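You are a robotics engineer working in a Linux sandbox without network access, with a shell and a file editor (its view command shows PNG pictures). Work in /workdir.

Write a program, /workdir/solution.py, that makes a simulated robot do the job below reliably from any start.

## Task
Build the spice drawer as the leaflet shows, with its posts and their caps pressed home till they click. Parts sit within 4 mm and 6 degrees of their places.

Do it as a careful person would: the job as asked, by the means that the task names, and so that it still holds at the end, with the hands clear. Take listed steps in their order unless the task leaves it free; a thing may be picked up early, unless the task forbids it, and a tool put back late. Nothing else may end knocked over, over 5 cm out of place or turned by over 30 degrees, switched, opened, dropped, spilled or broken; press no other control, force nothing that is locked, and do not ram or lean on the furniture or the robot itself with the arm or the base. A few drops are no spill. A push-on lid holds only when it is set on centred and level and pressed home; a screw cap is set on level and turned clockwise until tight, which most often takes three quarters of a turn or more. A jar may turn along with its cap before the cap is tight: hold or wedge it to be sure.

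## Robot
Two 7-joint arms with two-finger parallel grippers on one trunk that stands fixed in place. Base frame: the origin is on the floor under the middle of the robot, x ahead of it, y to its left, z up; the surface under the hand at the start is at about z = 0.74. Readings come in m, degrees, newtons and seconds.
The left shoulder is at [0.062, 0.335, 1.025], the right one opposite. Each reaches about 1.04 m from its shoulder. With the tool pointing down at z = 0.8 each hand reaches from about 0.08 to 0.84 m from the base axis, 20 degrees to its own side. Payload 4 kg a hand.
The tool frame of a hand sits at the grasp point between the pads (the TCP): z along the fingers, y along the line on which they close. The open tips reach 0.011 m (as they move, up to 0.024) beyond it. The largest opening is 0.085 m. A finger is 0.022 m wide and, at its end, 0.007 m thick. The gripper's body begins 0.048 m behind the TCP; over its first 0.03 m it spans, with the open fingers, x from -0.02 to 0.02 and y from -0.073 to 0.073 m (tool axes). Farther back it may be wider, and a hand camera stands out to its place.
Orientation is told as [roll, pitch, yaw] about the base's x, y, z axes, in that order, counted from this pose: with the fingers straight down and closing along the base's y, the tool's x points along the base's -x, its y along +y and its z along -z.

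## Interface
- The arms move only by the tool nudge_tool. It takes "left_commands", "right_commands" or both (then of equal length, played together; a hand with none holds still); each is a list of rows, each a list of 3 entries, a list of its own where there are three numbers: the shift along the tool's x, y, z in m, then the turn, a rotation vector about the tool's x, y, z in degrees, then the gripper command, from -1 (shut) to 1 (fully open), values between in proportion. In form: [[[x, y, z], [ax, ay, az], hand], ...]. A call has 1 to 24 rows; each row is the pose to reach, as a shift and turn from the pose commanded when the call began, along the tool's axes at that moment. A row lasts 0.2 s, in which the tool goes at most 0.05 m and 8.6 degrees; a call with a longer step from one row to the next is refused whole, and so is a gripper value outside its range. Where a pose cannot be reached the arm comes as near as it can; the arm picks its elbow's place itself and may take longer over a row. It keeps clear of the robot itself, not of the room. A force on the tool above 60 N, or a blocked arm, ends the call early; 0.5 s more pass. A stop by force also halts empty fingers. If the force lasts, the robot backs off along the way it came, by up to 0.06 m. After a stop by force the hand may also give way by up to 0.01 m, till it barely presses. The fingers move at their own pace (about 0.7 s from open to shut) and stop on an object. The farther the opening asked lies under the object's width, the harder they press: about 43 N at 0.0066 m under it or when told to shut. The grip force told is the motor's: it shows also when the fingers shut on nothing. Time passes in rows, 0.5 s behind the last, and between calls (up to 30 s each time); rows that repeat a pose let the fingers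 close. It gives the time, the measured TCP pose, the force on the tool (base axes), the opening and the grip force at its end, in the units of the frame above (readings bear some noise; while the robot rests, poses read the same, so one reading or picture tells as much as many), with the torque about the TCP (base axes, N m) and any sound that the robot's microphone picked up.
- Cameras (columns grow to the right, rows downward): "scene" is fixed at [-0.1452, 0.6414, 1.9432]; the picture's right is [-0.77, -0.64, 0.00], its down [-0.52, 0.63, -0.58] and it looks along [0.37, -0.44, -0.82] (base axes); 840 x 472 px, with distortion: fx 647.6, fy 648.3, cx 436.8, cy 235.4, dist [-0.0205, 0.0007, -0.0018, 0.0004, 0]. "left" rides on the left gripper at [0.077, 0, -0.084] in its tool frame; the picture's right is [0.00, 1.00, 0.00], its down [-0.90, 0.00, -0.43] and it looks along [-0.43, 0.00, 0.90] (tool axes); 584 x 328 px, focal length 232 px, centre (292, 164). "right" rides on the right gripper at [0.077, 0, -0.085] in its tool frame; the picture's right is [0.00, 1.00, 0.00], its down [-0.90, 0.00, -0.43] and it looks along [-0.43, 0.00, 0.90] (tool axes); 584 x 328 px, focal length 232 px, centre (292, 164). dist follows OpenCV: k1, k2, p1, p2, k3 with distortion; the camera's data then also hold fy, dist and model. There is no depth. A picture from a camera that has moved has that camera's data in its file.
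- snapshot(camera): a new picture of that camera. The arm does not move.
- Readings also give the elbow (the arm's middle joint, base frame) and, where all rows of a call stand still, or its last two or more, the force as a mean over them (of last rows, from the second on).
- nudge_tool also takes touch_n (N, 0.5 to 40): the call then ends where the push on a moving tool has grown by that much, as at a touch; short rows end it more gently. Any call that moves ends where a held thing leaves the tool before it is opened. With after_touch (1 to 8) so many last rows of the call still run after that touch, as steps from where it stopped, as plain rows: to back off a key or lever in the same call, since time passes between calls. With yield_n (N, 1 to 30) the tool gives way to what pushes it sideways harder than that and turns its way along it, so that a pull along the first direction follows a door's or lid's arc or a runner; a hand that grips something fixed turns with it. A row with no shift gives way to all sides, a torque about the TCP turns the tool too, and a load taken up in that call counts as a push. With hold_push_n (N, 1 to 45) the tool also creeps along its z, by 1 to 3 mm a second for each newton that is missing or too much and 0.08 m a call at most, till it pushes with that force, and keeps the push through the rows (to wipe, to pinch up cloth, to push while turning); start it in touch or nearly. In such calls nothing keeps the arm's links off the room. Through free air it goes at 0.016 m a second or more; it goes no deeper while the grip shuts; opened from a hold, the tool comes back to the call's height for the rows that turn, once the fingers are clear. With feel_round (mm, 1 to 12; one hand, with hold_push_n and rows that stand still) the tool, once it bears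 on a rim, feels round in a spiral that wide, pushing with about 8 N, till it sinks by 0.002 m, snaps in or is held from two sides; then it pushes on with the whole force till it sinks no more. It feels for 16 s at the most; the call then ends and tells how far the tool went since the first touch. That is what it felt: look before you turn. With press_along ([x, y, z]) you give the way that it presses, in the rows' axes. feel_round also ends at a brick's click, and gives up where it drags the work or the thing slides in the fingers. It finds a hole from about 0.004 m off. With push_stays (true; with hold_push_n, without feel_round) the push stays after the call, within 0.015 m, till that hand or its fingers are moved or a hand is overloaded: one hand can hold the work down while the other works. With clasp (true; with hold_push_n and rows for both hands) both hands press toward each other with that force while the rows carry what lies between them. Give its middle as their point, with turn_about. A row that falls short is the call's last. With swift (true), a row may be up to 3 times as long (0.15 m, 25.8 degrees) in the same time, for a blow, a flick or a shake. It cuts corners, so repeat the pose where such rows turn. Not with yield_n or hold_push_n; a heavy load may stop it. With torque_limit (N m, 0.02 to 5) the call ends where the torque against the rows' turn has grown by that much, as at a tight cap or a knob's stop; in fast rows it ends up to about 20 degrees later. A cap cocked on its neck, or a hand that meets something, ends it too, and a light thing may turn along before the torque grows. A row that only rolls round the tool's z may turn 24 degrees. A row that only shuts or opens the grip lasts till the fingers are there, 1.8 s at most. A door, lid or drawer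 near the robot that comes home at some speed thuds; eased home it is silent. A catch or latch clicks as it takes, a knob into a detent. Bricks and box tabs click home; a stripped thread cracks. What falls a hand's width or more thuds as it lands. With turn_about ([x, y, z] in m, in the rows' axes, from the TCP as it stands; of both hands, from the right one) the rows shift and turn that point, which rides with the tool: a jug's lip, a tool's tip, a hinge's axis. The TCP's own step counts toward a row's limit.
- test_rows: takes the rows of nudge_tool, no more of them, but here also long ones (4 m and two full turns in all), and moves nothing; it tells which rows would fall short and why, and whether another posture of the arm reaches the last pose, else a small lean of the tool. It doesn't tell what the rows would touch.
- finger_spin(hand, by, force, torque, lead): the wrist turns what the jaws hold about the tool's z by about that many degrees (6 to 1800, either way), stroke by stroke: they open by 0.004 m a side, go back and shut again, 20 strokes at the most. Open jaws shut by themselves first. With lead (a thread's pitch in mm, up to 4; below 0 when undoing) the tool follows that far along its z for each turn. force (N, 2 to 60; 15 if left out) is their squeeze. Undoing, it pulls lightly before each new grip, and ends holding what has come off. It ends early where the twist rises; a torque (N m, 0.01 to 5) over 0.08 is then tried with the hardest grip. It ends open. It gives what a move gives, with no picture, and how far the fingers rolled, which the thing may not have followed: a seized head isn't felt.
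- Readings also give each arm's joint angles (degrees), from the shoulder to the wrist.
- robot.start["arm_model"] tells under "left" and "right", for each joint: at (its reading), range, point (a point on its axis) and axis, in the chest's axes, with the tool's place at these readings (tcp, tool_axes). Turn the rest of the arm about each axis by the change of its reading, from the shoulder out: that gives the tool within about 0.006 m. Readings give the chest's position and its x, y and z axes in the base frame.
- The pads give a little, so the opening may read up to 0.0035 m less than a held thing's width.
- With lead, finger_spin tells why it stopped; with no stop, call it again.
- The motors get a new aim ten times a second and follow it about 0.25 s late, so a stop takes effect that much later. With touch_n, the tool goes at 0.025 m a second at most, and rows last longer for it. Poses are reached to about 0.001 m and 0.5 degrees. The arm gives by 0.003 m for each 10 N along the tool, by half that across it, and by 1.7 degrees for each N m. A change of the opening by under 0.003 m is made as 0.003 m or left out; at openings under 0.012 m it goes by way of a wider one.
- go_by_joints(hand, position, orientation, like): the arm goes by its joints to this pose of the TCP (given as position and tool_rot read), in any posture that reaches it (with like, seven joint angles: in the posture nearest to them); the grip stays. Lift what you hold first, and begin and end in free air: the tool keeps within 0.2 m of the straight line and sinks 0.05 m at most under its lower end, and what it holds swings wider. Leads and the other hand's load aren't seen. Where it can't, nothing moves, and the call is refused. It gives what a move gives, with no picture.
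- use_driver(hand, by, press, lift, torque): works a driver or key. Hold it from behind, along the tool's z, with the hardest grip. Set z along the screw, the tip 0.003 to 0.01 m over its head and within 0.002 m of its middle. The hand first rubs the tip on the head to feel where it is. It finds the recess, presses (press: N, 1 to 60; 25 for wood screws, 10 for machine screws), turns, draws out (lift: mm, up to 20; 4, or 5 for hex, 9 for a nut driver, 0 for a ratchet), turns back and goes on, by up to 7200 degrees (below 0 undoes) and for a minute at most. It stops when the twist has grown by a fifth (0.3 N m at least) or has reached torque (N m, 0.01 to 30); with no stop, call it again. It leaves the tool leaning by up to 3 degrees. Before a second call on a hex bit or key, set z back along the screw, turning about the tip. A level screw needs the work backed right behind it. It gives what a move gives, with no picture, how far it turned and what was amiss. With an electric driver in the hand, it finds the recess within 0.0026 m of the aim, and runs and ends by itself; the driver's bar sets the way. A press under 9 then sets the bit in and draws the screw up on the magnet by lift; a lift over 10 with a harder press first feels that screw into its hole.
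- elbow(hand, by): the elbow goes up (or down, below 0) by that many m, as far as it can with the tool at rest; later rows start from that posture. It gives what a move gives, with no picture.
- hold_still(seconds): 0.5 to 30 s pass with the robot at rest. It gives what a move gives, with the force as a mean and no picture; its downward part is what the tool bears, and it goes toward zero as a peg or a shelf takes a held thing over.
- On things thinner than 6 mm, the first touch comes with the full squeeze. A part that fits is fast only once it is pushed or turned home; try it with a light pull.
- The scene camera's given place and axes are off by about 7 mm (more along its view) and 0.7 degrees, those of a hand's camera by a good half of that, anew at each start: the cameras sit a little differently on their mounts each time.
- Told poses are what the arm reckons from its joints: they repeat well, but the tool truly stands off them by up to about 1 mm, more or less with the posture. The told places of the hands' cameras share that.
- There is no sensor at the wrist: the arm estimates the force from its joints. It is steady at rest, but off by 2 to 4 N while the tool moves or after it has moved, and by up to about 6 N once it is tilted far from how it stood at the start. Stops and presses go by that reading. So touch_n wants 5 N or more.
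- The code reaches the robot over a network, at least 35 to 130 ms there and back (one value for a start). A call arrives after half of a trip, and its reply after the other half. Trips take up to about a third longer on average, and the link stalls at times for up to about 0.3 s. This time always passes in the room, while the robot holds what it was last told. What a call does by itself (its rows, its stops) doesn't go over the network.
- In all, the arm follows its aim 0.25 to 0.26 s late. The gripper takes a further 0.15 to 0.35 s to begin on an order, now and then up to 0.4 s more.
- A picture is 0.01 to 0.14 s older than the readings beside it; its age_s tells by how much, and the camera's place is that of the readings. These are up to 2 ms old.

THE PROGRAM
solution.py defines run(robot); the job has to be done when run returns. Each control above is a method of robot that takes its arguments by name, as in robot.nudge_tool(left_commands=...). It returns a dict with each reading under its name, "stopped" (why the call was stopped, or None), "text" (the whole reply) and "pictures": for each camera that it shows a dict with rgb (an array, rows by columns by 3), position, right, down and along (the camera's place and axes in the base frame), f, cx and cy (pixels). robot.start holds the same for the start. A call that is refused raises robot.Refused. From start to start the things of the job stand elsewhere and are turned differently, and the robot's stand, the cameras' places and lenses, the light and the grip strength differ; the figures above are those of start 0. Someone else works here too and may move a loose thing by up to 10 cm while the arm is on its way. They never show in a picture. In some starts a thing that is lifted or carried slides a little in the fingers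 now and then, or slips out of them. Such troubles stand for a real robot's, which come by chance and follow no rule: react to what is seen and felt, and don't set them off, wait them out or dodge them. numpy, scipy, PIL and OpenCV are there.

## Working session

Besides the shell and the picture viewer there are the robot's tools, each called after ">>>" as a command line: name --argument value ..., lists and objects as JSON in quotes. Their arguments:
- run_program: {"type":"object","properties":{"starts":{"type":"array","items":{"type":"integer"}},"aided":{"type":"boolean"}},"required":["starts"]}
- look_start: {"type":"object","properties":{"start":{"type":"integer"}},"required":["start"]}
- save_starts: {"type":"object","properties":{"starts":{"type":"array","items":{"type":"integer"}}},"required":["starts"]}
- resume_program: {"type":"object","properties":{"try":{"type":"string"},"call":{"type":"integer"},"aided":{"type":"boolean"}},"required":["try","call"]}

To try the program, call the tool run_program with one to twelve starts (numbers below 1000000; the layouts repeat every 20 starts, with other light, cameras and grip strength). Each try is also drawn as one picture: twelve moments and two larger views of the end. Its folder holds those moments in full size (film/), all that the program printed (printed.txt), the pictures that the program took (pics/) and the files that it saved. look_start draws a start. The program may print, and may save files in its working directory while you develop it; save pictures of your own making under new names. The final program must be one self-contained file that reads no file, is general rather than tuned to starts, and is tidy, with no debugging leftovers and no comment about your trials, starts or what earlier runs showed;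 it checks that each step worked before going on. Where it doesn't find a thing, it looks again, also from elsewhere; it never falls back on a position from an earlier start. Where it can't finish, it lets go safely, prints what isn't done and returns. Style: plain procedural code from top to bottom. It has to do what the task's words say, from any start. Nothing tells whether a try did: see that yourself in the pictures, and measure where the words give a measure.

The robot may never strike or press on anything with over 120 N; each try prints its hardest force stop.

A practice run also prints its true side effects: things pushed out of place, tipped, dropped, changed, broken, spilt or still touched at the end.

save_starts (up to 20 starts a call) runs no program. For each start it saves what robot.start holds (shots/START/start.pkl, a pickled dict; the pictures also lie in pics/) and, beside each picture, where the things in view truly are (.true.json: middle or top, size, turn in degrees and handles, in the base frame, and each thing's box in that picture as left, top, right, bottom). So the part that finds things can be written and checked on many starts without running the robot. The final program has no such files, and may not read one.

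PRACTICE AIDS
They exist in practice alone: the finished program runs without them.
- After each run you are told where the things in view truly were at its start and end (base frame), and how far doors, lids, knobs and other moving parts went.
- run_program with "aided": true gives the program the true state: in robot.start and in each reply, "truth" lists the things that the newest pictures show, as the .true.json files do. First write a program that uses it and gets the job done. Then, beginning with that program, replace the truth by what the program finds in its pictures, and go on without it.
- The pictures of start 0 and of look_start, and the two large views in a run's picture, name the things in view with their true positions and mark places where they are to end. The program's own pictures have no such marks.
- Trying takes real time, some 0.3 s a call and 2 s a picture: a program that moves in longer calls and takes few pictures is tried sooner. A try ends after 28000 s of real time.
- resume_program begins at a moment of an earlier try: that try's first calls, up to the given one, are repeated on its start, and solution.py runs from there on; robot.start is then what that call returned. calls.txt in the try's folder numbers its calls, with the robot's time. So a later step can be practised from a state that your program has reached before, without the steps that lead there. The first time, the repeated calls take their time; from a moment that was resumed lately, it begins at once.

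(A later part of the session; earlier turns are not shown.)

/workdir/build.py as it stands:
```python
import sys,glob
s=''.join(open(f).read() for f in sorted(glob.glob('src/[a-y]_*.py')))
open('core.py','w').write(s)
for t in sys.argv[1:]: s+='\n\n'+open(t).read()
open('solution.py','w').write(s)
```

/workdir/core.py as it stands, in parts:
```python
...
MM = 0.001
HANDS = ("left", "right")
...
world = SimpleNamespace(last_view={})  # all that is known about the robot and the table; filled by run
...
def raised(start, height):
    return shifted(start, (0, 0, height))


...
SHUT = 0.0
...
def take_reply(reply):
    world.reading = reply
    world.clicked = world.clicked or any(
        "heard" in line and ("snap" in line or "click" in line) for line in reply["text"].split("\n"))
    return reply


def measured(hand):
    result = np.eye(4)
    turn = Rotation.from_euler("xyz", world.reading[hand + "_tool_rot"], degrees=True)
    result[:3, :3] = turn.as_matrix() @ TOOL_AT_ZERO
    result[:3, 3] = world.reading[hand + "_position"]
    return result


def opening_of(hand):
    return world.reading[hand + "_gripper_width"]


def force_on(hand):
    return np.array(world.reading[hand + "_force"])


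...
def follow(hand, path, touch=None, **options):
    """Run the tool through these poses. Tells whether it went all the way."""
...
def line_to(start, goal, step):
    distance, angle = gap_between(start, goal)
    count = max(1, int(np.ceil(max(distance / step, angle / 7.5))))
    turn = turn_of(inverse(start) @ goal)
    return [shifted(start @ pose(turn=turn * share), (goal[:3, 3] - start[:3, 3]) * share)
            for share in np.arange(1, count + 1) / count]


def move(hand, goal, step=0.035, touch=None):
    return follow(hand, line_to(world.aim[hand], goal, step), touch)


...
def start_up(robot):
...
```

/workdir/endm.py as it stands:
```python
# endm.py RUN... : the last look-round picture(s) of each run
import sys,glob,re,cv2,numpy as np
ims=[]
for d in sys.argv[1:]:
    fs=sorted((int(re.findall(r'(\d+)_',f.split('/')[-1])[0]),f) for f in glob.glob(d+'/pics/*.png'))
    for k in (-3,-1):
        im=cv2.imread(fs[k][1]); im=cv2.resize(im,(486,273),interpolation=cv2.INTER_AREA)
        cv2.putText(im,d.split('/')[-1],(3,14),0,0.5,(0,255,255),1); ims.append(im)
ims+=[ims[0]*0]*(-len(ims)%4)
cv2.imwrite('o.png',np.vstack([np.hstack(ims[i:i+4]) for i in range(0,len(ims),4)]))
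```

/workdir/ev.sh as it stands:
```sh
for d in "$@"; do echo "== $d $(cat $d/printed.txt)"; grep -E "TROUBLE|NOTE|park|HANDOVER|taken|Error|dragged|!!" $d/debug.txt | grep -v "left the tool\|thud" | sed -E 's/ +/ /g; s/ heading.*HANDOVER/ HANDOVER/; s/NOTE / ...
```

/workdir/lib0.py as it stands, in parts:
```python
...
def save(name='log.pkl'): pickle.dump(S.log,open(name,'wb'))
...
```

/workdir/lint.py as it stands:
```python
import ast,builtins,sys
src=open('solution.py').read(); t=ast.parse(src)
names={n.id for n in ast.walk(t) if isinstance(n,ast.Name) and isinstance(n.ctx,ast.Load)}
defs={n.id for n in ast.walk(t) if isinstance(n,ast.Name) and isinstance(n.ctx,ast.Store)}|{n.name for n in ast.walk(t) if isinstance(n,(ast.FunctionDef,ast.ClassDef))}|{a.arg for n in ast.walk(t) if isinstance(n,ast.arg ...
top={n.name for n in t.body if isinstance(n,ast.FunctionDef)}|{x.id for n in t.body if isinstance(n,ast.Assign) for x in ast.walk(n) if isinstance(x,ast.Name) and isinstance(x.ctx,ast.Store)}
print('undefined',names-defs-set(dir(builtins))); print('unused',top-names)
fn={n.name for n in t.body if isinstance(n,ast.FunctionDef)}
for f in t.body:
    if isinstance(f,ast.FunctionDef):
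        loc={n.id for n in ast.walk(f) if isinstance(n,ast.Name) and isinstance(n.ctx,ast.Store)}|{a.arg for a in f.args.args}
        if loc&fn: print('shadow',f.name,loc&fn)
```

View /workdir/runs/058_start405/film.png

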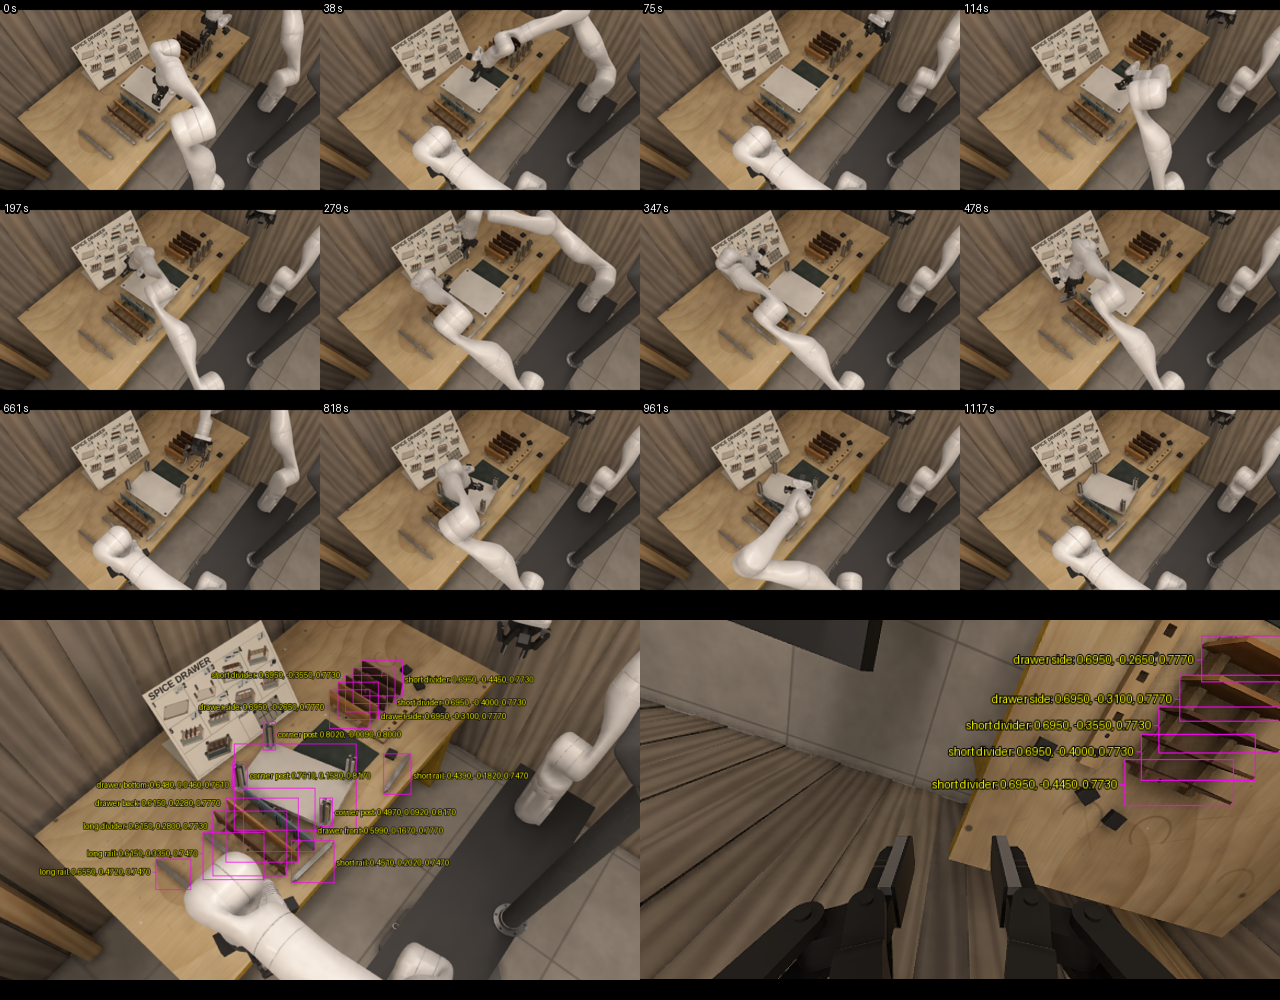

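```bash
cd /workdir && awk '$1>=392 && $1<=418' runs/058_start405/replies.txt | cut -c1-200; awk '$1>=755 && $1<=830' runs/058_start405/debug.txt | cut -c1-150
```

```text
392 749.5 go_by right [0.4742, 0.0949, 0.9627] [0.2, -0.3, 0.6] [0.13, 0.07, 0.04] 0.0241 48.3 [ 33  43 -29  63  23  75 -58] 
393 752.9 go_by left [0.3577, 0.4449, 1.0208] [-2.8, 0.5, -0.5] [0.18, -0.18, -0.09] 0.0401 0.1 [-75  24 -72  99  18  80  70] 
394 755.4 go_by left [0.3851, 0.3898, 0.9611] [-2.4, 0.3, 0.6] [0.26, -0.24, 0.12] 0.0401 0.1 [-66  28 -62 105   9  66  37] 
395 757.7 go_by left [0.4135, 0.3335, 0.9021] [-1.2, 1.0, -0.4] [0.02, -0.31, 0.07] 0.0401 0.0 [-67  31 -60 122   0  36  10] 
398 762.8 nudge right [0.4745, 0.0946, 0.8599] [-0.2, -0.3, 1.9] [0.12, -0.04, 0.18] 0.0241 47.8 [ 34  48 -25  73  26  60 -62] 
401 764.0 nudge right [0.4736, 0.0941, 0.8538] [1.5, 1.5, 2.3] [-0.12, 0.31, 0.12] 0.0241 48.4 [ 34  48 -25  73  26  60 -62] 
402 765.4 nudge right [0.4743, 0.0952, 0.8452] [0.7, 1.5, 1.6] [-0.39, 0.18, 0.19] 0.0241 47.8 [ 34  49 -25  73  26  59 -62] 
403 766.1 nudge right [0.4744, 0.0951, 0.8429] [1.4, 2.2, 1.0] [-0.53, 0.38, 0.01] 0.0241 47.8 [ 34  49 -25  73  26  59 -62] 
404 766.9 nudge right [0.4744, 0.0948, 0.8406] [-0.2, 0.5, 1.8] [-0.28, 0.1, 0.13] 0.0241 48.0 [ 34  49 -25  74  26  58 -62] 
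405 767.7 nudge right [0.4745, 0.0949, 0.8406] [-0.6, -0.2, 5.3] [-0.3, 0.16, 0.13] 0.0241 47.8 [ 34  49 -25  73  26  58 -62] 
406 768.5 nudge right [0.4745, 0.0952, 0.8405] [-1.7, -1.5, 10.1] [-0.38, 0.25, 0.13] 0.0241 47.3 [ 34  49 -25  73  26  59 -62] 
407 769.2 nudge right [0.4743, 0.0953, 0.8404] [-2.1, -2.1, 11.8] [-0.4, 0.15, 0.11] 0.0241 48.1 [ 34  49 -26  73  28  59 -63] 
408 770.0 nudge right [0.4743, 0.0953, 0.8404] [-3.0, -3.1, 16.3] [-0.49, 0.19, 0.11] 0.0241 48.2 [ 34  49 -26  73  28  59 -63] 
409 770.8 nudge right [0.4743, 0.0956, 0.8402] [-3.5, -3.8, 19.3] [-0.52, 0.21, 0.11] 0.0241 47.9 [ 34  50 -26  73  28  59 -63] 
410 771.5 nudge right [0.474, 0.0951, 0.839] [-5.0, -5.2, 23.3] [-0.23, 0.25, -0.08] 0.0241 47.4 [ 34  49 -26  74  28  58 -63]  heard: snap
411 772.3 nudge right [0.4752, 0.0943, 0.8387] [1.1, -2.9, 8.8] [0.2, 0.67, 0.13] 0.0248 48.4 [ 34  49 -26  74  28  58 -62] 
412 773.5 nudge right [0.4736, 0.0949, 0.8386] [0.1, 0.2, 2.1] [-0.06, 0.2, 0.15] 0.0401 0.1 [ 34  49 -25  74  27  57 -64] 
413 775.4 nudge right [0.4735, 0.0949, 0.963] [0.5, 1.3, 1.9] [-0.51, 0.27, -0.04] 0.0401 0.1 [ 34  42 -27  64  23  74 -58] 
415 776.3 nudge left [0.4135, 0.3336, 0.9099] [-1.6, 0.8, -0.6] [-0.04, -0.33, -0.1] 0.0401 0.0 [-68  30 -60 121   0  37  10] 
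416 778.6 go_by left [0.3857, 0.3894, 0.9665] [-2.1, 0.7, 0.0] [0.05, -0.25, 0.29] 0.0401 0.0 [-67  29 -63 105   9  68  37] 
417 781.0 go_by left [0.3574, 0.4453, 1.0234] [-1.0, -0.3, -1.2] [0.18, 0.02, -0.13] 0.0401 0.1 [-76  26 -75  99  19  81  69] 
418 783.8 go_by left [0.3295, 0.5006, 1.0798] [0.2, -0.3, 0.0] [0.24, 0.01, -0.05] 0.0401 0.1 [-99  27 -99  97  27  87 108] 
 757.7   drawer right 0.804 322 [-0.09 -0.24 -0.  ] [0.   0.   0.06]
 757.7   drawer left 0.904 209 [1.03 1.15 0.08] [-0.01 -0.    0.12]
 757.7   hold 0.694 108 [-0.41 -0.02 -0.38] [-0.   -0.08  0.  ]
 757.7   hold 0.675 366 [0.08 0.35 0.29] [ 0.15 -0.1   0.03]
 762.8   drawer right 0.857 161 [ 0.11  0.19 -0.  ] [ 0.    0.   -0.04]
 762.8   drawer left 0.941 51 [ 0.77  0.8  -0.1 ] [-0.    0.   -0.13]
 762.8   hold 0.919 123 [ 0.18 -0.02 -0.46] [ 0.   -0.02  0.01]
 762.8   hold 0.771 389 [-0.   -0.24  0.29] [0.07 0.07 0.05]
 764.0   line
 765.4   sunk 0.465 [0.7 1.5 1.6] [-0.39  0.18  0.19]
 766.1   press [ 0.1 -0.1 -2.3] [1.4 2.2 1. ] False
 766.9   press [ 0.1 -0.4 -4.6] [-0.2  0.5  1.8] False
 767.7   press [ 0.2 -0.3 -4.6] [-0.6 -0.2  5.3] False
 768.5   press [ 0.2  0.  -4.7] [-1.7 -1.5 10.1] False
 769.2   press [ 0.   0.1 -4.8] [-2.1 -2.1 11.8] False
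 770.0   press [ 0.   0.1 -4.8] [-3.  -3.1 16.3] False
 770.8   press [ 0.   0.4 -5. ] [-3.5 -3.8 19.3] False
 771.5   press [-0.3 -0.1 -6.2] [-5.  -5.2 23.3] True
 775.4   drawer right 0.176 602 [-4.11 -2.87  0.  ] [-0.    0.    0.44]
 775.4 TROUBLE Trouble( the drawer is not where it was [0.61 0.01 0.76]
 826.8   drawer left 0.078 6135 [-0.   -0.35  0.  ] [ 0.   -0.   -0.04]
 826.8   drawer left 0.302 6366 [37.11 24.41  0.  ] [-0.    0.   11.59]
 826.8 TROUBLE Trouble( the drawer is not where it was [0.61 0.01 0.76]
```

```bash
cd /workdir; ls runs/058_start405/film runs/058_start405/pics | head -40; cat lg.py; cat seq.py
```

```text
runs/058_start405/film:
00_0s.png
01_38s.png
02_75s.png
03_114s.png
04_197s.png
05_279s.png
06_347s.png
07_478s.png
08_661s.png
09_818s.png
10_961s.png
11_1117s.png

runs/058_start405/pics:
000_left.json
000_left.png
000_right.json
000_right.png
000_scene.json
000_scene.png
008_right.json
008_right.png
012_right.json
012_right.png
015_right.json
015_right.png
020_right.json
020_right.png
024_right.json
024_right.png
028_right.json
028_right.png
031_right.json
031_right.png
035_right.json
035_right.png
037_right.json
037_right.png
039_right.json
import pickle,glob,time,sys
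from core import *
from off import draw,tile,tpose,layout_truth
np.set_printoptions(precision=2,suppress=True,linewidth=170)
def load(d):
    D=pickle.load(open(d+'/log.pkl','rb'))
    for f in sorted(glob.glob(d+'/log_*.pkl')): D['log']+=pickle.load(open(f,'rb'))
    world.camera_fix=D['fix']; world.white=D['white']
    world.arms={h:arm_geometry(D['start'],h) for h in HANDS}
    return D
def view_of(D,i):
    e=D['log'][i]; world.reading=e['read']
    pic={**e['pic'],'rgb':cv2.imdecode(e['pic']['rgb'],1)}
    v=make_view(e['hand'],pic); v.e=e
    world.parts=[]
    for k,p,b in e['parts']:
        q=new_part(k,p); q.built=b; world.parts.append(q)
    return v
def overlay(v,s=3,held=True):
    b=[(p.shape,p.place) for p in world.parts if p.built]
    h=v.e['held']; hb=[]
    if h and h[1]==v.hand: hb=[(SHAPES[h[0]],v.tool@inverse(h[2]))]
    im=draw(v,b,s,[(p,sh.boxes) for sh,p in hb])
    if hb: im=draw(v,hb,s,(),(0,0,255),im)
    return im
def at(D,t):
    return int(np.argmin([abs(e['read']['time']-t) for e in D['log']]))
def pair(D,t):
    ii=[i for i,e in enumerate(D['log']) if abs(e['read']['time']-t)<0.06]
    return pair_at(D,ii[0])
def pair_at(D,i):
    side=view_of(D,i+1); own=view_of(D,i)
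    k,h,g=own.e['held']; place=own.tool@inverse(g)
    part=min(loose(k),key=lambda p:np.linalg.norm(p.place[:3,3]-place[:3,3])); part.place=place
    plan=SimpleNamespace(hand=h,grasp=SimpleNamespace(tool=g.copy()))
    near=flat_pose(*place[:3,3],yaw_of(place))
    refit_drawer(own,near); side.told=inverse(fit_drawer(side,near,[3*MM,3*MM,MM,.1,.1,1]))@side.told
    return part,plan,own,side
# condensed call list of a clean run, with camera positions of the snapshots
import sys,json,glob,os
d=sys.argv[1]; t0=float(sys.argv[2]) if len(sys.argv)>2 else 0; t1=float(sys.argv[3]) if len(sys.argv)>3 else 1e9
pics=sorted([f for f in glob.glob(d+'/pics/*.json') if not os.path.basename(f).startswith('000')],key=lambda f:int(os.path.basename(f).split('_')[0]))
k=0; line=''; last=0
for l in open(d+'/calls.txt'):
    w=l.split(); n,t,name=int(w[0]),float(w[1]),w[3]
    if name=='snapshot':
        f=pics[k]; k+=1; p=json.load(open(f))['position']
        s=' %s(%d,%d,%d)'%(os.path.basename(f)[:-5].replace('_left','L').replace('_right','R'),p[0]*100,p[1]*100,p[2]*100)
    else: s=' '+name[0]+'%.1f'%(t-last)
    last=t
    if t0<=t<=t1:
        if not line: line='%d@%.0f'%(n,t)
        line+=s
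        if len(line)>170: print(line); line=''
print(line)
```

```bash
cd /workdir && python3 -c "
from PIL import Image
ims=[Image.open('runs/058_start405/film/'+f) for f in ('02_75s.png','08_661s.png','11_1117s.png')]
print(ims[0].size)
w,h=ims[0].size
c=[i.crop((int(w*.28),int(h*.15),int(w*.68),int(h*.75))).resize((int(w*.4*1.6),int(h*.6*1.6)),Image.LANCZOS) for i in ims]
o=Image.new('RGB',(sum(i.width for i in c),c[0].height))
x=0
for i in c: o.paste(i,(x,0)); x+=i.width
o.save('o.png')"; cat runs/058_start405/calls.txt | sed -n 408,420p
```

```text
(640, 400)
408 770.0 s nudge_tool
409 770.8 s nudge_tool
410 771.5 s nudge_tool
411 772.3 s nudge_tool
412 773.5 s nudge_tool
413 775.4 s nudge_tool
414 775.5 s snapshot
415 776.3 s nudge_tool
416 778.6 s go_by_joints
417 781.0 s go_by_joints
418 783.8 s go_by_joints
419 786.3 s go_by_joints
420 789.1 s go_by_joints
```

View /workdir/o.png

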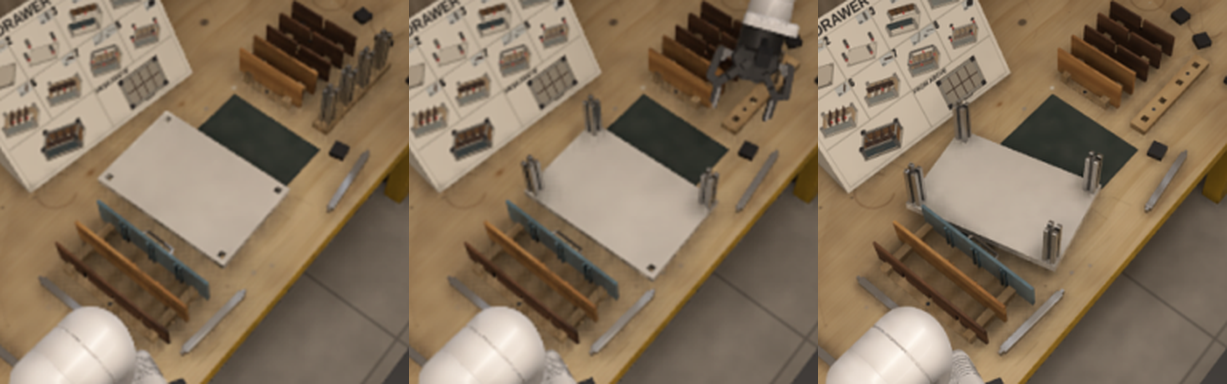

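```bash
cd /workdir && cat > solution.py <<'EOF'
import numpy as np
def run(robot):
    for cam in ('left','scene'):
        r=robot.snapshot(camera=cam)
        for t in r.get('truth') or []:
            if 'bottom' in str(t) or 'post' in str(t) or 'mat' in str(t): print(cam,t)
EOF
python3 - <<'EOF'
import glob,re
import numpy as np
rows=[]
for f in sorted(glob.glob('runs/0[3-5]*/replies.txt')):
    L=open(f).read().split('\n')
    for i,l in enumerate(L[:-2]):
        if 'heard: snap' in l and 'nudge' in L[i+1]:
            def p(l):
                a=re.findall(r'\[([^\]]*)\]',l); w=l.split(']')[3].split()
                return [np.array([float(x) for x in s.split(',')]) for s in a[:3]]+[float(w[0])]
            try: a,b=p(l),p(L[i+1])
            except Exception: continue
            if a[3]<0.027: rows.append((f[5:17],l.split()[0],(b[3]-a[3])*1e3,np.linalg.norm(b[2]),b[1][2],a[1][2],a[0]))
print(len(rows))
for r in sorted(rows,key=lambda r:-abs(r[2]))[:8]: print(r)
print(np.percentile([r[3] for r in rows],[50,90,99]),np.percentile([r[4] for r in rows],[50,90,99]))
EOF
```

```text
152
('036_start318', '228', -0.6999999999999993, np.float64(0.7905694150420948), np.float64(-1.9), np.float64(-0.4), array([0.7618, 0.1276, 0.8405]))
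('058_start405', '410', 0.6999999999999993, np.float64(0.7111961754677819), np.float64(8.8), np.float64(23.3), array([0.474 , 0.0951, 0.839 ]))
('039_start358', '235', -0.400000000000001, np.float64(0.711125867902441), np.float64(-0.2), np.float64(30.1), array([0.7654, 0.1312, 0.8385]))
('030_start117', '439', 0.0, np.float64(0.48249352327259276), np.float64(2.1), np.float64(18.2), array([ 0.5936, -0.1154,  0.8422]))
('030_start117', '486', 0.0, np.float64(0.4125530268947254), np.float64(-2.1), np.float64(17.9), array([0.5392, 0.1509, 0.839 ]))
('035_start310', '122', 0.0, np.float64(0.2823118842698621), np.float64(0.9), np.float64(15.7), array([0.6205, 0.1352, 0.8396]))
('035_start310', '174', 0.0, np.float64(0.39433488306260706), np.float64(0.6), np.float64(27.2), array([ 0.6212, -0.134 ,  0.8394]))
('035_start310', '254', 0.0, np.float64(0.30951575081084326), np.float64(0.3), np.float64(19.5), array([0.4486, 0.1356, 0.8398]))
[0.27540758 0.47533119 0.71116032] [0.9   2.49  3.843]
```

>>> resume_program --try "058_start405" --call 411 --aided true

```text
start 405: the program ran to its end; ended at 772 s after 2 calls; force stops 0; side effects: sd post2 is still touched; picture: runs/059_start405/film.png
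truly, at the start (base frame, m): drawer bottom middle [0.659, 0.016, 0.751], turned 2.0 degrees; drawer front middle [0.615, 0.168, 0.777], turned 0.0 degrees; drawer back middle [0.615, 0.228, 0.777], turned -180.0 degrees; drawer side middle [0.695, -0.265, 0.777], turned 0.0 degrees; long rail middle [0.615, 0.335, 0.747], turned 0.0 degrees; short rail middle [0.451, 0.202, 0.747], turned -94.0 degrees; drawer side middle [0.695, -0.31, 0.777], turned 0.0 degrees; long rail middle [0.655, 0.472, 0.747], turned 1.0 degrees; short rail middle [0.439, -0.182, 0.747], turned -83.0 degrees; short divider middle [0.695, -0.355, 0.773], turned 0.0 degrees; short divider middle [0.695, -0.4, 0.773], turned 0.0 degrees; short divider middle [0.695, -0.445, 0.773], turned 0.0 degrees; long divider middle [0.615, 0.28, 0.773], turned 0.0 degrees; corner post middle [0.555, -0.27, 0.796], turned -90.0 degrees; corner post middle [0.555, -0.33, 0.796], turned -90.0 degrees; corner post middle [0.555, -0.39, 0.796], turned -90.0 degrees
truly, at the end (base frame, m): drawer bottom middle [0.647, 0.047, 0.763], turned 14.0 degrees; drawer front middle [0.599, 0.167, 0.777], turned 0.0 degrees; drawer back middle [0.615, 0.228, 0.777], turned -180.0 degrees; drawer side middle [0.695, -0.265, 0.777], turned 0.0 degrees; long rail middle [0.615, 0.335, 0.747], turned 0.0 degrees; short rail middle [0.451, 0.202, 0.747], turned -94.0 degrees; drawer side middle [0.695, -0.31, 0.777], turned 0.0 degrees; long rail middle [0.655, 0.472, 0.747], turned 1.0 degrees; short rail middle [0.439, -0.182, 0.747], turned -83.0 degrees; short divider middle [0.695, -0.355, 0.773], turned 0.0 degrees; short divider middle [0.695, -0.4, 0.773], turned 0.0 degrees; short divider middle [0.695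, -0.445, 0.773], turned 0.0 degrees; long divider middle [0.615, 0.28, 0.773], turned 0.0 degrees; corner post middle [0.795, -0.005, 0.823], turned -166.0 degrees; corner post middle [0.755, 0.162, 0.822], turned 14.0 degrees; corner post middle [0.491, 0.097, 0.799], turned -76.0 degrees
left {'name': 'drawer bottom', 'centre': [0.647, 0.047, 0.763], 'size': [0.304, 0.204, 0.016], 'yaw': 14.0, 'tilt': 5, 'foot_top_z': [0.742, 0.784]}
left {'name': 'corner post', 'centre': [0.796, -0.005, 0.823], 'size': [0.024, 0.024, 0.104], 'yaw': -166.0, 'tilt': 5, 'foot_top_z': [0.77, 0.876]}
left {'name': 'corner post', 'centre': [0.755, 0.162, 0.822], 'size': [0.024, 0.024, 0.104], 'yaw': 14.0, 'tilt': 5, 'foot_top_z': [0.769, 0.875]}
left {'name': 'corner post', 'centre': [0.491, 0.097, 0.8], 'size': [0.024, 0.024, 0.104], 'yaw': -76.0, 'tilt': 5, 'foot_top_z': [0.747, 0.853]}
scene {'name': 'drawer bottom', 'centre': [0.647, 0.047, 0.763], 'size': [0.304, 0.204, 0.016], 'yaw': 14.0, 'tilt': 5, 'foot_top_z': [0.742, 0.784]}
scene {'name': 'corner post', 'centre': [0.795, -0.005, 0.823], 'size': [0.024, 0.024, 0.104], 'yaw': -166.0, 'tilt': 5, 'foot_top_z': [0.77, 0.876]}
scene {'name': 'corner post', 'centre': [0.755, 0.162, 0.822], 'size': [0.024, 0.024, 0.104], 'yaw': 14.0, 'tilt': 5, 'foot_top_z': [0.769, 0.875]}
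scene {'name': 'corner post', 'centre': [0.491, 0.097, 0.8], 'size': [0.024, 0.024, 0.104], 'yaw': -76.0, 'tilt': 5, 'foot_top_z': [0.747, 0.852]}
```

>>> resume_program --try "058_start405" --call 410 --aided true

```text
start 405: the program ran to its end; ended at 772 s after 2 calls; force stops 0; side effects: sd post2 is still touched; picture: runs/060_start405/film.png
truly, at the start (base frame, m): drawer bottom middle [0.659, 0.016, 0.751], turned 2.0 degrees; drawer front middle [0.615, 0.168, 0.777], turned 0.0 degrees; drawer back middle [0.615, 0.228, 0.777], turned -180.0 degrees; drawer side middle [0.695, -0.265, 0.777], turned 0.0 degrees; long rail middle [0.615, 0.335, 0.747], turned 0.0 degrees; short rail middle [0.451, 0.202, 0.747], turned -94.0 degrees; drawer side middle [0.695, -0.31, 0.777], turned 0.0 degrees; long rail middle [0.655, 0.472, 0.747], turned 1.0 degrees; short rail middle [0.439, -0.182, 0.747], turned -83.0 degrees; short divider middle [0.695, -0.355, 0.773], turned 0.0 degrees; short divider middle [0.695, -0.4, 0.773], turned 0.0 degrees; short divider middle [0.695, -0.445, 0.773], turned 0.0 degrees; long divider middle [0.615, 0.28, 0.773], turned 0.0 degrees; corner post middle [0.555, -0.27, 0.796], turned -90.0 degrees; corner post middle [0.555, -0.33, 0.796], turned -90.0 degrees; corner post middle [0.555, -0.39, 0.796], turned -90.0 degrees
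truly, at the end (base frame, m): drawer bottom middle [0.614, 0.014, 0.751], turned 2.0 degrees; drawer front middle [0.615, 0.168, 0.777], turned 0.0 degrees; drawer back middle [0.615, 0.228, 0.777], turned -180.0 degrees; drawer side middle [0.695, -0.265, 0.777], turned 0.0 degrees; long rail middle [0.615, 0.335, 0.747], turned 0.0 degrees; short rail middle [0.451, 0.202, 0.747], turned -94.0 degrees; drawer side middle [0.695, -0.31, 0.777], turned 0.0 degrees; long rail middle [0.655, 0.472, 0.747], turned 1.0 degrees; short rail middle [0.439, -0.182, 0.747], turned -83.0 degrees; short divider middle [0.695, -0.355, 0.773], turned 0.0 degrees; short divider middle [0.695, -0.4, 0.773], turned 0.0 degrees; short divider middle [0.695, -0.445, 0.773], turned 0.0 degrees; long divider middle [0.615, 0.28, 0.773], turned 0.0 degrees; corner post middle [0.753, -0.067, 0.799], turned -178.0 degrees; corner post middle [0.747, 0.105, 0.799], turned 2.0 degrees; corner post middle [0.475, 0.095, 0.799], turned -88.0 degrees
left {'name': 'drawer bottom', 'centre': [0.614, 0.014, 0.751], 'size': [0.304, 0.204, 0.016], 'yaw': 2.0, 'tilt': 0, 'foot_top_z': [0.743, 0.759]}
left {'name': 'corner post', 'centre': [0.753, -0.067, 0.799], 'size': [0.024, 0.024, 0.104], 'yaw': -178.0, 'tilt': 0, 'foot_top_z': [0.747, 0.851]}
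left {'name': 'corner post', 'centre': [0.747, 0.105, 0.799], 'size': [0.024, 0.024, 0.104], 'yaw': 2.0, 'tilt': 0, 'foot_top_z': [0.747, 0.851]}
left {'name': 'corner post', 'centre': [0.475, 0.095, 0.799], 'size': [0.024, 0.024, 0.104], 'yaw': -88.0, 'tilt': 0, 'foot_top_z': [0.747, 0.851]}
scene {'name': 'drawer bottom', 'centre': [0.614, 0.014, 0.751], 'size': [0.304, 0.204, 0.016], 'yaw': 2.0, 'tilt': 0, 'foot_top_z': [0.743, 0.759]}
scene {'name': 'corner post', 'centre': [0.753, -0.067, 0.799], 'size': [0.024, 0.024, 0.104], 'yaw': -178.0, 'tilt': 0, 'foot_top_z': [0.747, 0.851]}
scene {'name': 'corner post', 'centre': [0.747, 0.105, 0.799], 'size': [0.024, 0.024, 0.104], 'yaw': 2.0, 'tilt': 0, 'foot_top_z': [0.747, 0.851]}
scene {'name': 'corner post', 'centre': [0.475, 0.095, 0.799], 'size': [0.024, 0.024, 0.104], 'yaw': -88.0, 'tilt': 0, 'foot_top_z': [0.747, 0.851]}
```

```bash
cd /workdir && cat > ex12.py <<'EOF'
# press and relieve the post that is held, many times
def run(robot):
    np.set_printoptions(suppress=True,precision=4,linewidth=200)
    start_up(robot); take_reply(robot.hold_still(seconds=0.5))
    hand=min(HANDS,key=opening_of); world.asked[hand]=SHUT
    m=measured(hand); f=force_on(hand); rng=np.random.default_rng(SEED)
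    robot.nudge_tool(**{hand+'_commands':[[[0,0,0],[0,0,0],-1]]})
    world.aim[hand]=m
    base=np.eye(4); base[:3,:3]=m[:3,:3]; base[:3,3]=m[:3,3]
    # the commanded pose lies deeper than the measured one: find it by a stop-free relief
    w0=opening_of(hand); depth=f[2]*0.55*MM+1*MM
    world.aim[hand]=raised(m,-depth)
    for i in range(N):
        move(hand,raised(m,0.5*MM)); a=force_on(hand); wa=opening_of(hand)
        if abs(wa-w0)>0.3*MM: print('JUMP at relief',i,a,wa); break
        follow(hand,line_to(world.aim[hand],raised(m,-rng.uniform(LO,HI)*MM),0.005)); b=force_on(hand); wb=opening_of(hand)
        if i<3 or i%25==0: print(i,a,b,measured(hand)[:3,3])
        if abs(wb-w0)>0.3*MM or np.linalg.norm(measured(hand)[:3,3]-m[:3,3])>5*MM: print('JUMP at press',i,b,wb); break
    else: print('no jump')
SEED=1;N=100;LO=10;HI=18
EOF
python3 build.py ex12.py
```

```text
(no output)
```

>>> resume_program --try "058_start405" --call 410

```text
start 405: the program ran to its end; ended at 976 s after 202 calls; force stops 0; side effects: sd post2 is still touched; picture: runs/061_start405/film.png
truly, at the start (base frame, m): drawer bottom middle [0.659, 0.016, 0.751], turned 2.0 degrees; drawer front middle [0.615, 0.168, 0.777], turned 0.0 degrees; drawer back middle [0.615, 0.228, 0.777], turned -180.0 degrees; drawer side middle [0.695, -0.265, 0.777], turned 0.0 degrees; long rail middle [0.615, 0.335, 0.747], turned 0.0 degrees; short rail middle [0.451, 0.202, 0.747], turned -94.0 degrees; drawer side middle [0.695, -0.31, 0.777], turned 0.0 degrees; long rail middle [0.655, 0.472, 0.747], turned 1.0 degrees; short rail middle [0.439, -0.182, 0.747], turned -83.0 degrees; short divider middle [0.695, -0.355, 0.773], turned 0.0 degrees; short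 divider middle [0.695, -0.4, 0.773], turned 0.0 degrees; short divider middle [0.695, -0.445, 0.773], turned 0.0 degrees; long divider middle [0.615, 0.28, 0.773], turned 0.0 degrees; corner post middle [0.555, -0.27, 0.796], turned -90.0 degrees; corner post middle [0.555, -0.33, 0.796], turned -90.0 degrees; corner post middle [0.555, -0.39, 0.796], turned -90.0 degrees
truly, at the end (base frame, m): drawer bottom middle [0.614, 0.013, 0.751], turned 2.0 degrees; drawer front middle [0.615, 0.168, 0.777], turned 0.0 degrees; drawer back middle [0.615, 0.228, 0.777], turned -180.0 degrees; drawer side middle [0.695, -0.265, 0.777], turned 0.0 degrees; long rail middle [0.615, 0.335, 0.747], turned 0.0 degrees; short rail middle [0.451, 0.202, 0.747], turned -94.0 degrees; drawer side middle [0.695, -0.31, 0.777], turned 0.0 degrees; long rail middle [0.655, 0.472, 0.747], turned 1.0 degrees; short rail middle [0.439, -0.182, 0.747], turned -83.0 degrees; short divider middle [0.695, -0.355, 0.773], turned 0.0 degrees; short divider middle [0.695, -0.4, 0.773], turned 0.0 degrees; short divider middle [0.695, -0.445, 0.773], turned 0.0 degrees; long divider middle [0.615, 0.28, 0.773], turned 0.0 degrees; corner post middle [0.752, -0.069, 0.799], turned -178.0 degrees; corner post middle [0.747, 0.103, 0.799], turned 2.0 degrees; corner post middle [0.475, 0.094, 0.799], turned -88.0 degrees
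0 [-0.2  1.1  0.7] [-4.8 -4.9 23.4] [0.474  0.095  0.8391]
1 [-0.6  0.7  0.3] [-5.9 -6.5 27.7] [0.474  0.095  0.8391]
2 [ 0.4  1.2 -0.1] [-5.2 -5.3 18.9] [0.4737 0.0945 0.8391]
25 [-1.3 -0.6 -0.2] [-7.5 -8.1 24.9] [0.474  0.0947 0.839 ]
50 [-0.5 -0.5  0. ] [-6.5 -7.9 24.9] [0.4743 0.0945 0.8391]
75 [-0.7 -0.7  0.3] [-4.3 -5.4 15.6] [0.4745 0.0947 0.839 ]
no jump
```

```bash
cd /workdir
W=130 sh ev.sh runs/058_start406 runs/058_start418 runs/058_start425 runs/058_start401 runs/058_start411 | grep -v "slipped out"; python3 endm.py runs/058_*
```

```text
== runs/058_start406 DONE 21
 148.0 push left 2.101 [-0.05 0.01 0. ] -13.012 20.0
 402.1 INJECT post 123.139 [0.59 0.22 0.92]
 442.1 found post [0.59 0.22 0.8 ] [ 0. -0. 1.] -102.228
 442.1 press in place post 1.333
 468.0 pressed in place True [1.04 0.38 0.1 ]
 523.9 INJECT post 20.84 [ 0.53 -0.04 0.82]
 577.6 found post [ 0.53 -0.04 0.8 ] [0. 0. 1.] -102.933
 577.6 press in place post 1.982
 616.2 pressed in place True [ 0.73 -1.17 0.46]
1179.7 gone 0.672 0.022
1179.7 TROUBLE Trouble( the long rail is not where it was [0.54 0.59 0.75]
1206.8 found long rail [0.62 0.58 0.75] [ 0. -0.07 1. ] 124.878
1643.7 INJECT cap 29.423 [0.59 0.22 0.88]
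1685.9 found cap [0.59 0.22 0.85] [-0. 0. 1.] -102.618
1685.9 press in place cap 1.534
1710.9 pressed in place True [-0.94 -0.49 0.13]
1763.4 INJECT cap before press [ 0.53 -0.04 0.85]
1810.2 found cap [ 0.53 -0.04 0.85] [-0. 0. 1.] -102.745
1810.2 press in place cap 2.468
1846.2 pressed in place True [-0.81 -1.13 0.88]
== runs/058_start418 DONE 21
 150.4 park short rail left 6.708 [0.82 0.07] [0.48 0.12] 90.0
 266.7 INJECT post 20.832 [0.77 0.14 0.82]
 323.4 found post [0.77 0.14 0.8 ] [-0. 0. 1.] -90.38
 323.4 press in place post 1.2
 352.8 pressed in place True [ 1.42 0.13 -0.55]
 479.8 INJECT post 123.095 [ 0.6 -0.14 0.92]
 534.8 found post [ 0.6 -0.14 0.8 ] [ 0. -0. 1.] -89.637
 534.8 press in place post 1.677
 573.6 pressed in place True [-0.33 -0.03 0.46]
1496.8 INJECT cap 19.12 [0.77 0.14 0.87]
1544.4 found cap [0.77 0.14 0.85] [ 0. -0. 1.] -90.293
1544.4 press in place cap 1.722
1568.7 pressed in place True [0.49 0.18 0.34]
1675.2 INJECT cap 20.002 [ 0.6 -0.14 0.87]
1725.4 found cap [ 0.6 -0.14 0.85] [ 0. -0. 1.] -89.444
1725.4 press in place cap 2.485
1754.8 pressed in place True [-0.08 0.32 1.22]
== runs/058_start425 DONE 21
 154.3 push left 3.149 [-0.05 -0. 0. ] -178.061 -30.0
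 286.2 INJECT post 122.588 [ 0.76 -0.07 0.92]
 335.8 found post [ 0.76 -0.11 0.76] [-1. 0.01 -0.05] 171.934
 335.8 BUILD post left 7.543 [ 0.72 -0.12] to [ 0.76 -0.07] HANDOVER
 434.7 taken 24.1 [-0.5 -1.1 3. ] [-1.3 0.1 -2. ]
 626.1 INJECT post before press [ 0.48 -0.08 0.8 ]
 675.1 found post [ 0.48 -0.08 0.8 ] [-0. 0. 1.] -177.841
 675.1 press in place post 1.724
 711.4 pressed in place True [ 0.88 -0.25 0.56]
1673.2 INJECT cap 18.946 [ 0.76 -0.07 0.87]
1721.3 found cap [ 0.76 -0.07 0.85] [ 0. -0. 1.] -176.27
1721.3 press in place cap 2.595
1751.6 pressed in place True [0.42 0.31 0.86]
1879.1 INJECT cap before press [ 0.48 -0.08 0.85]
1926.2 found cap [ 0.48 -0.08 0.85] [0. 0. 1.] -178.031
1926.2 press in place cap 2.398
1963.2 pressed in place True [ 0.35 -0.03 1.3 ]
== runs/058_start401 DONE 21
 241.2 found post [ 0.45 -0.23 0.8 ] [-0. -0. 1.] -0.762
 310.5 INJECT post 122.36 [0.69 0.13 0.92]
 364.0 found post [0.69 0.13 0.8 ] [-0. 0. 1.] -113.738
 364.0 press in place post 1.433
 393.3 pressed in place True [ 0.26 -0.79 -0.07]
 582.0 INJECT post 123.209 [ 0.42 -0.05 0.92]
 626.1 found post [ 0.46 -0.12 0.77] [-1. -0. 0.04] 59.762
 663.1 found post [ 0.46 -0.12 0.77] [-1. 0.06 0.05] 110.556
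1080.1 found side [ 0.6 -0.17 0.78] [-0. 0.01 1. ] 0.039
1214.3 found short divider [ 0.59 -0.26 0.77] [0. 0. 1.] -0.102
1752.0 INJECT cap before press [0.69 0.13 0.85]
1801.5 found cap [0.69 0.13 0.85] [-0. 0. 1.] -114.687
1801.5 press in place cap 1.848
1827.9 pressed in place True [ 0.13 -0.52 0.38]
1875.9 INJECT cap 29.33 [ 0.57 -0.12 0.88]
1918.4 found cap [ 0.57 -0.12 0.85] [-0. 0. 1.] -116.063
1918.4 press in place cap 2.121
1940.6 pressed in place True [ 0.52 -0.56 0.84]
== runs/058_start411 DONE 21
 310.9 INJECT post 20.4 [0.76 0.11 0.82]
 365.6 found post [0.76 0.12 0.8 ] [0. 0. 1.] -80.038
 365.6 press in place post 1.172
 395.4 pressed in place True [ 2.63 1.3 -0.63]
 481.7 found post [ 0.56 -0.4 0.77] [-1. -0.04 -0.01] -11.749
 481.7 BUILD post right 7.508 [ 0.56 -0.43] to [ 0.62 -0.18] HANDOVER
 562.7 taken 24.1 [ 1. 1.7 -1.6] [-1.1 -0.7 -0.2]
 611.2 INJECT post before press [ 0.62 -0.18 0.8 ]
 666.9 found post [ 0.62 -0.18 0.8 ] [ 0. -0. 1.] -82.215
 666.9 press in place post 2.043
 711.1 pressed in place True [ 0.82 -0.08 0.52]
1744.1 INJECT cap before press [0.75 0.12 0.85]
1796.1 found cap [0.76 0.12 0.85] [ 0. -0. 1.] -81.747
1796.1 press in place cap 1.448
1822.7 pressed in place True [0.9 0.65 0.24]
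1927.7 INJECT cap 19.403 [0.59 0.09 0.87]
1972.4 found cap [0.59 0.09 0.85] [ 0. -0. 1.] -82.22
1972.4 press in place cap 1.587
2007.8 pressed in place True [-0.62 0.41 0.16]
```

View /workdir/o.png

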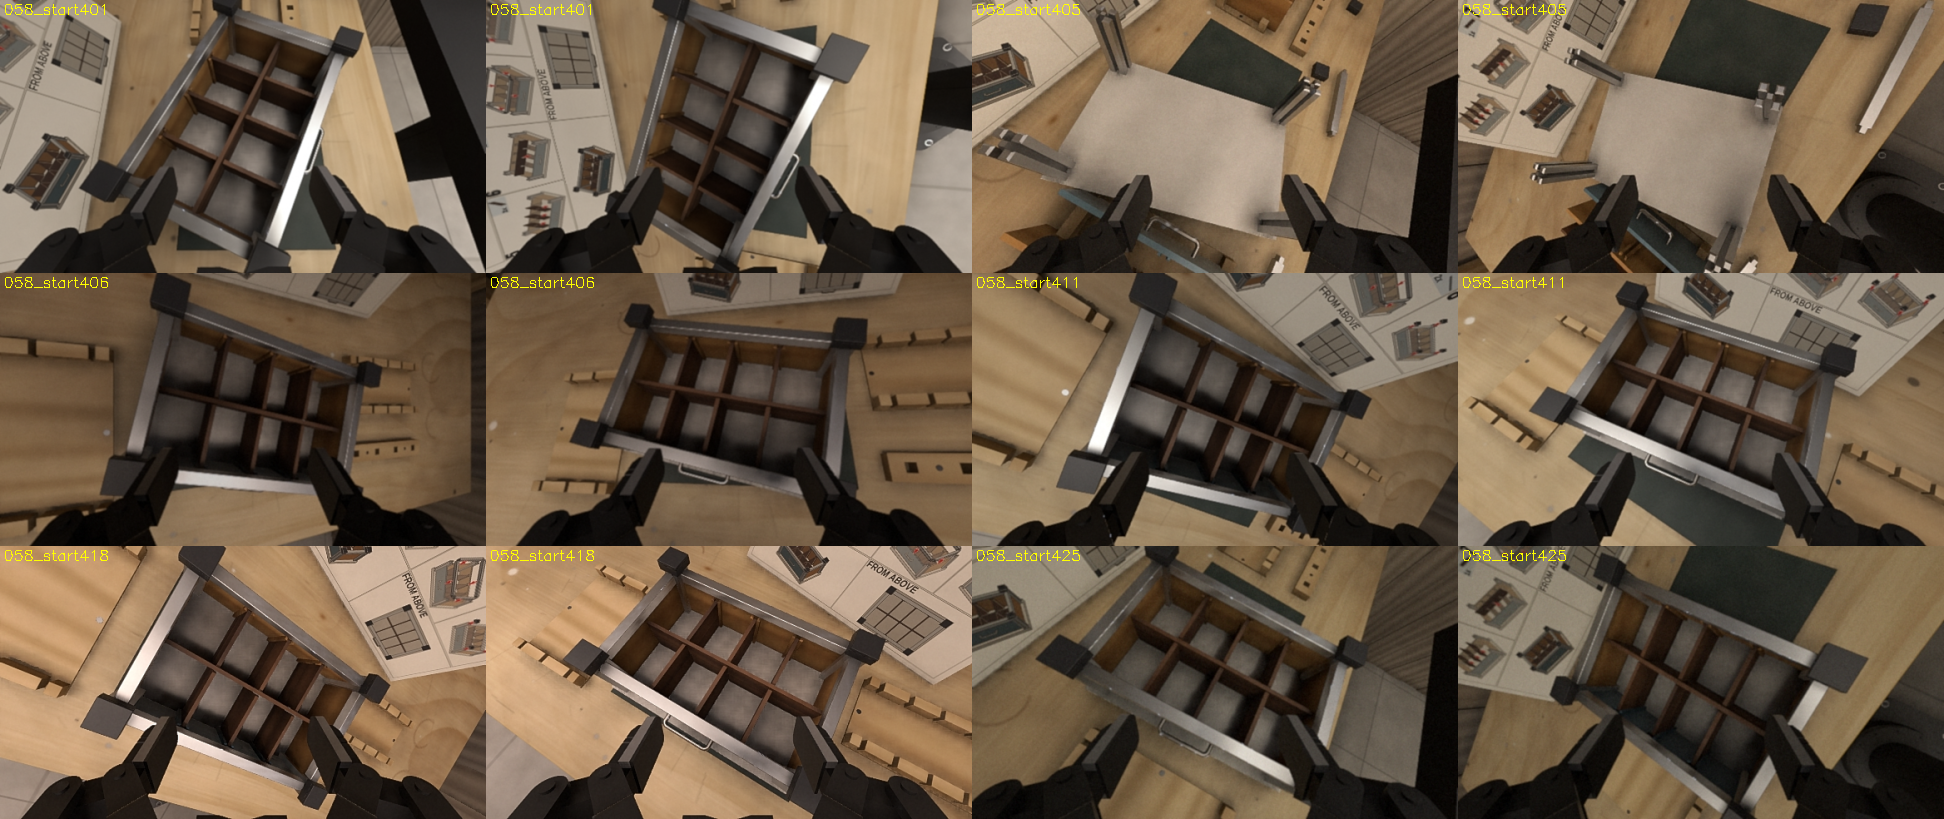

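```bash
cd /workdir && python3 final.py go; python3 lint.py; wc -l solution.py; cp solution.py fallback_062.py; cp -r src src_v8
```

```text
long lines: [1580, 1588, 1610]
2278 lines
undefined set()
unused {'run', '_'}
2277 solution.py
```

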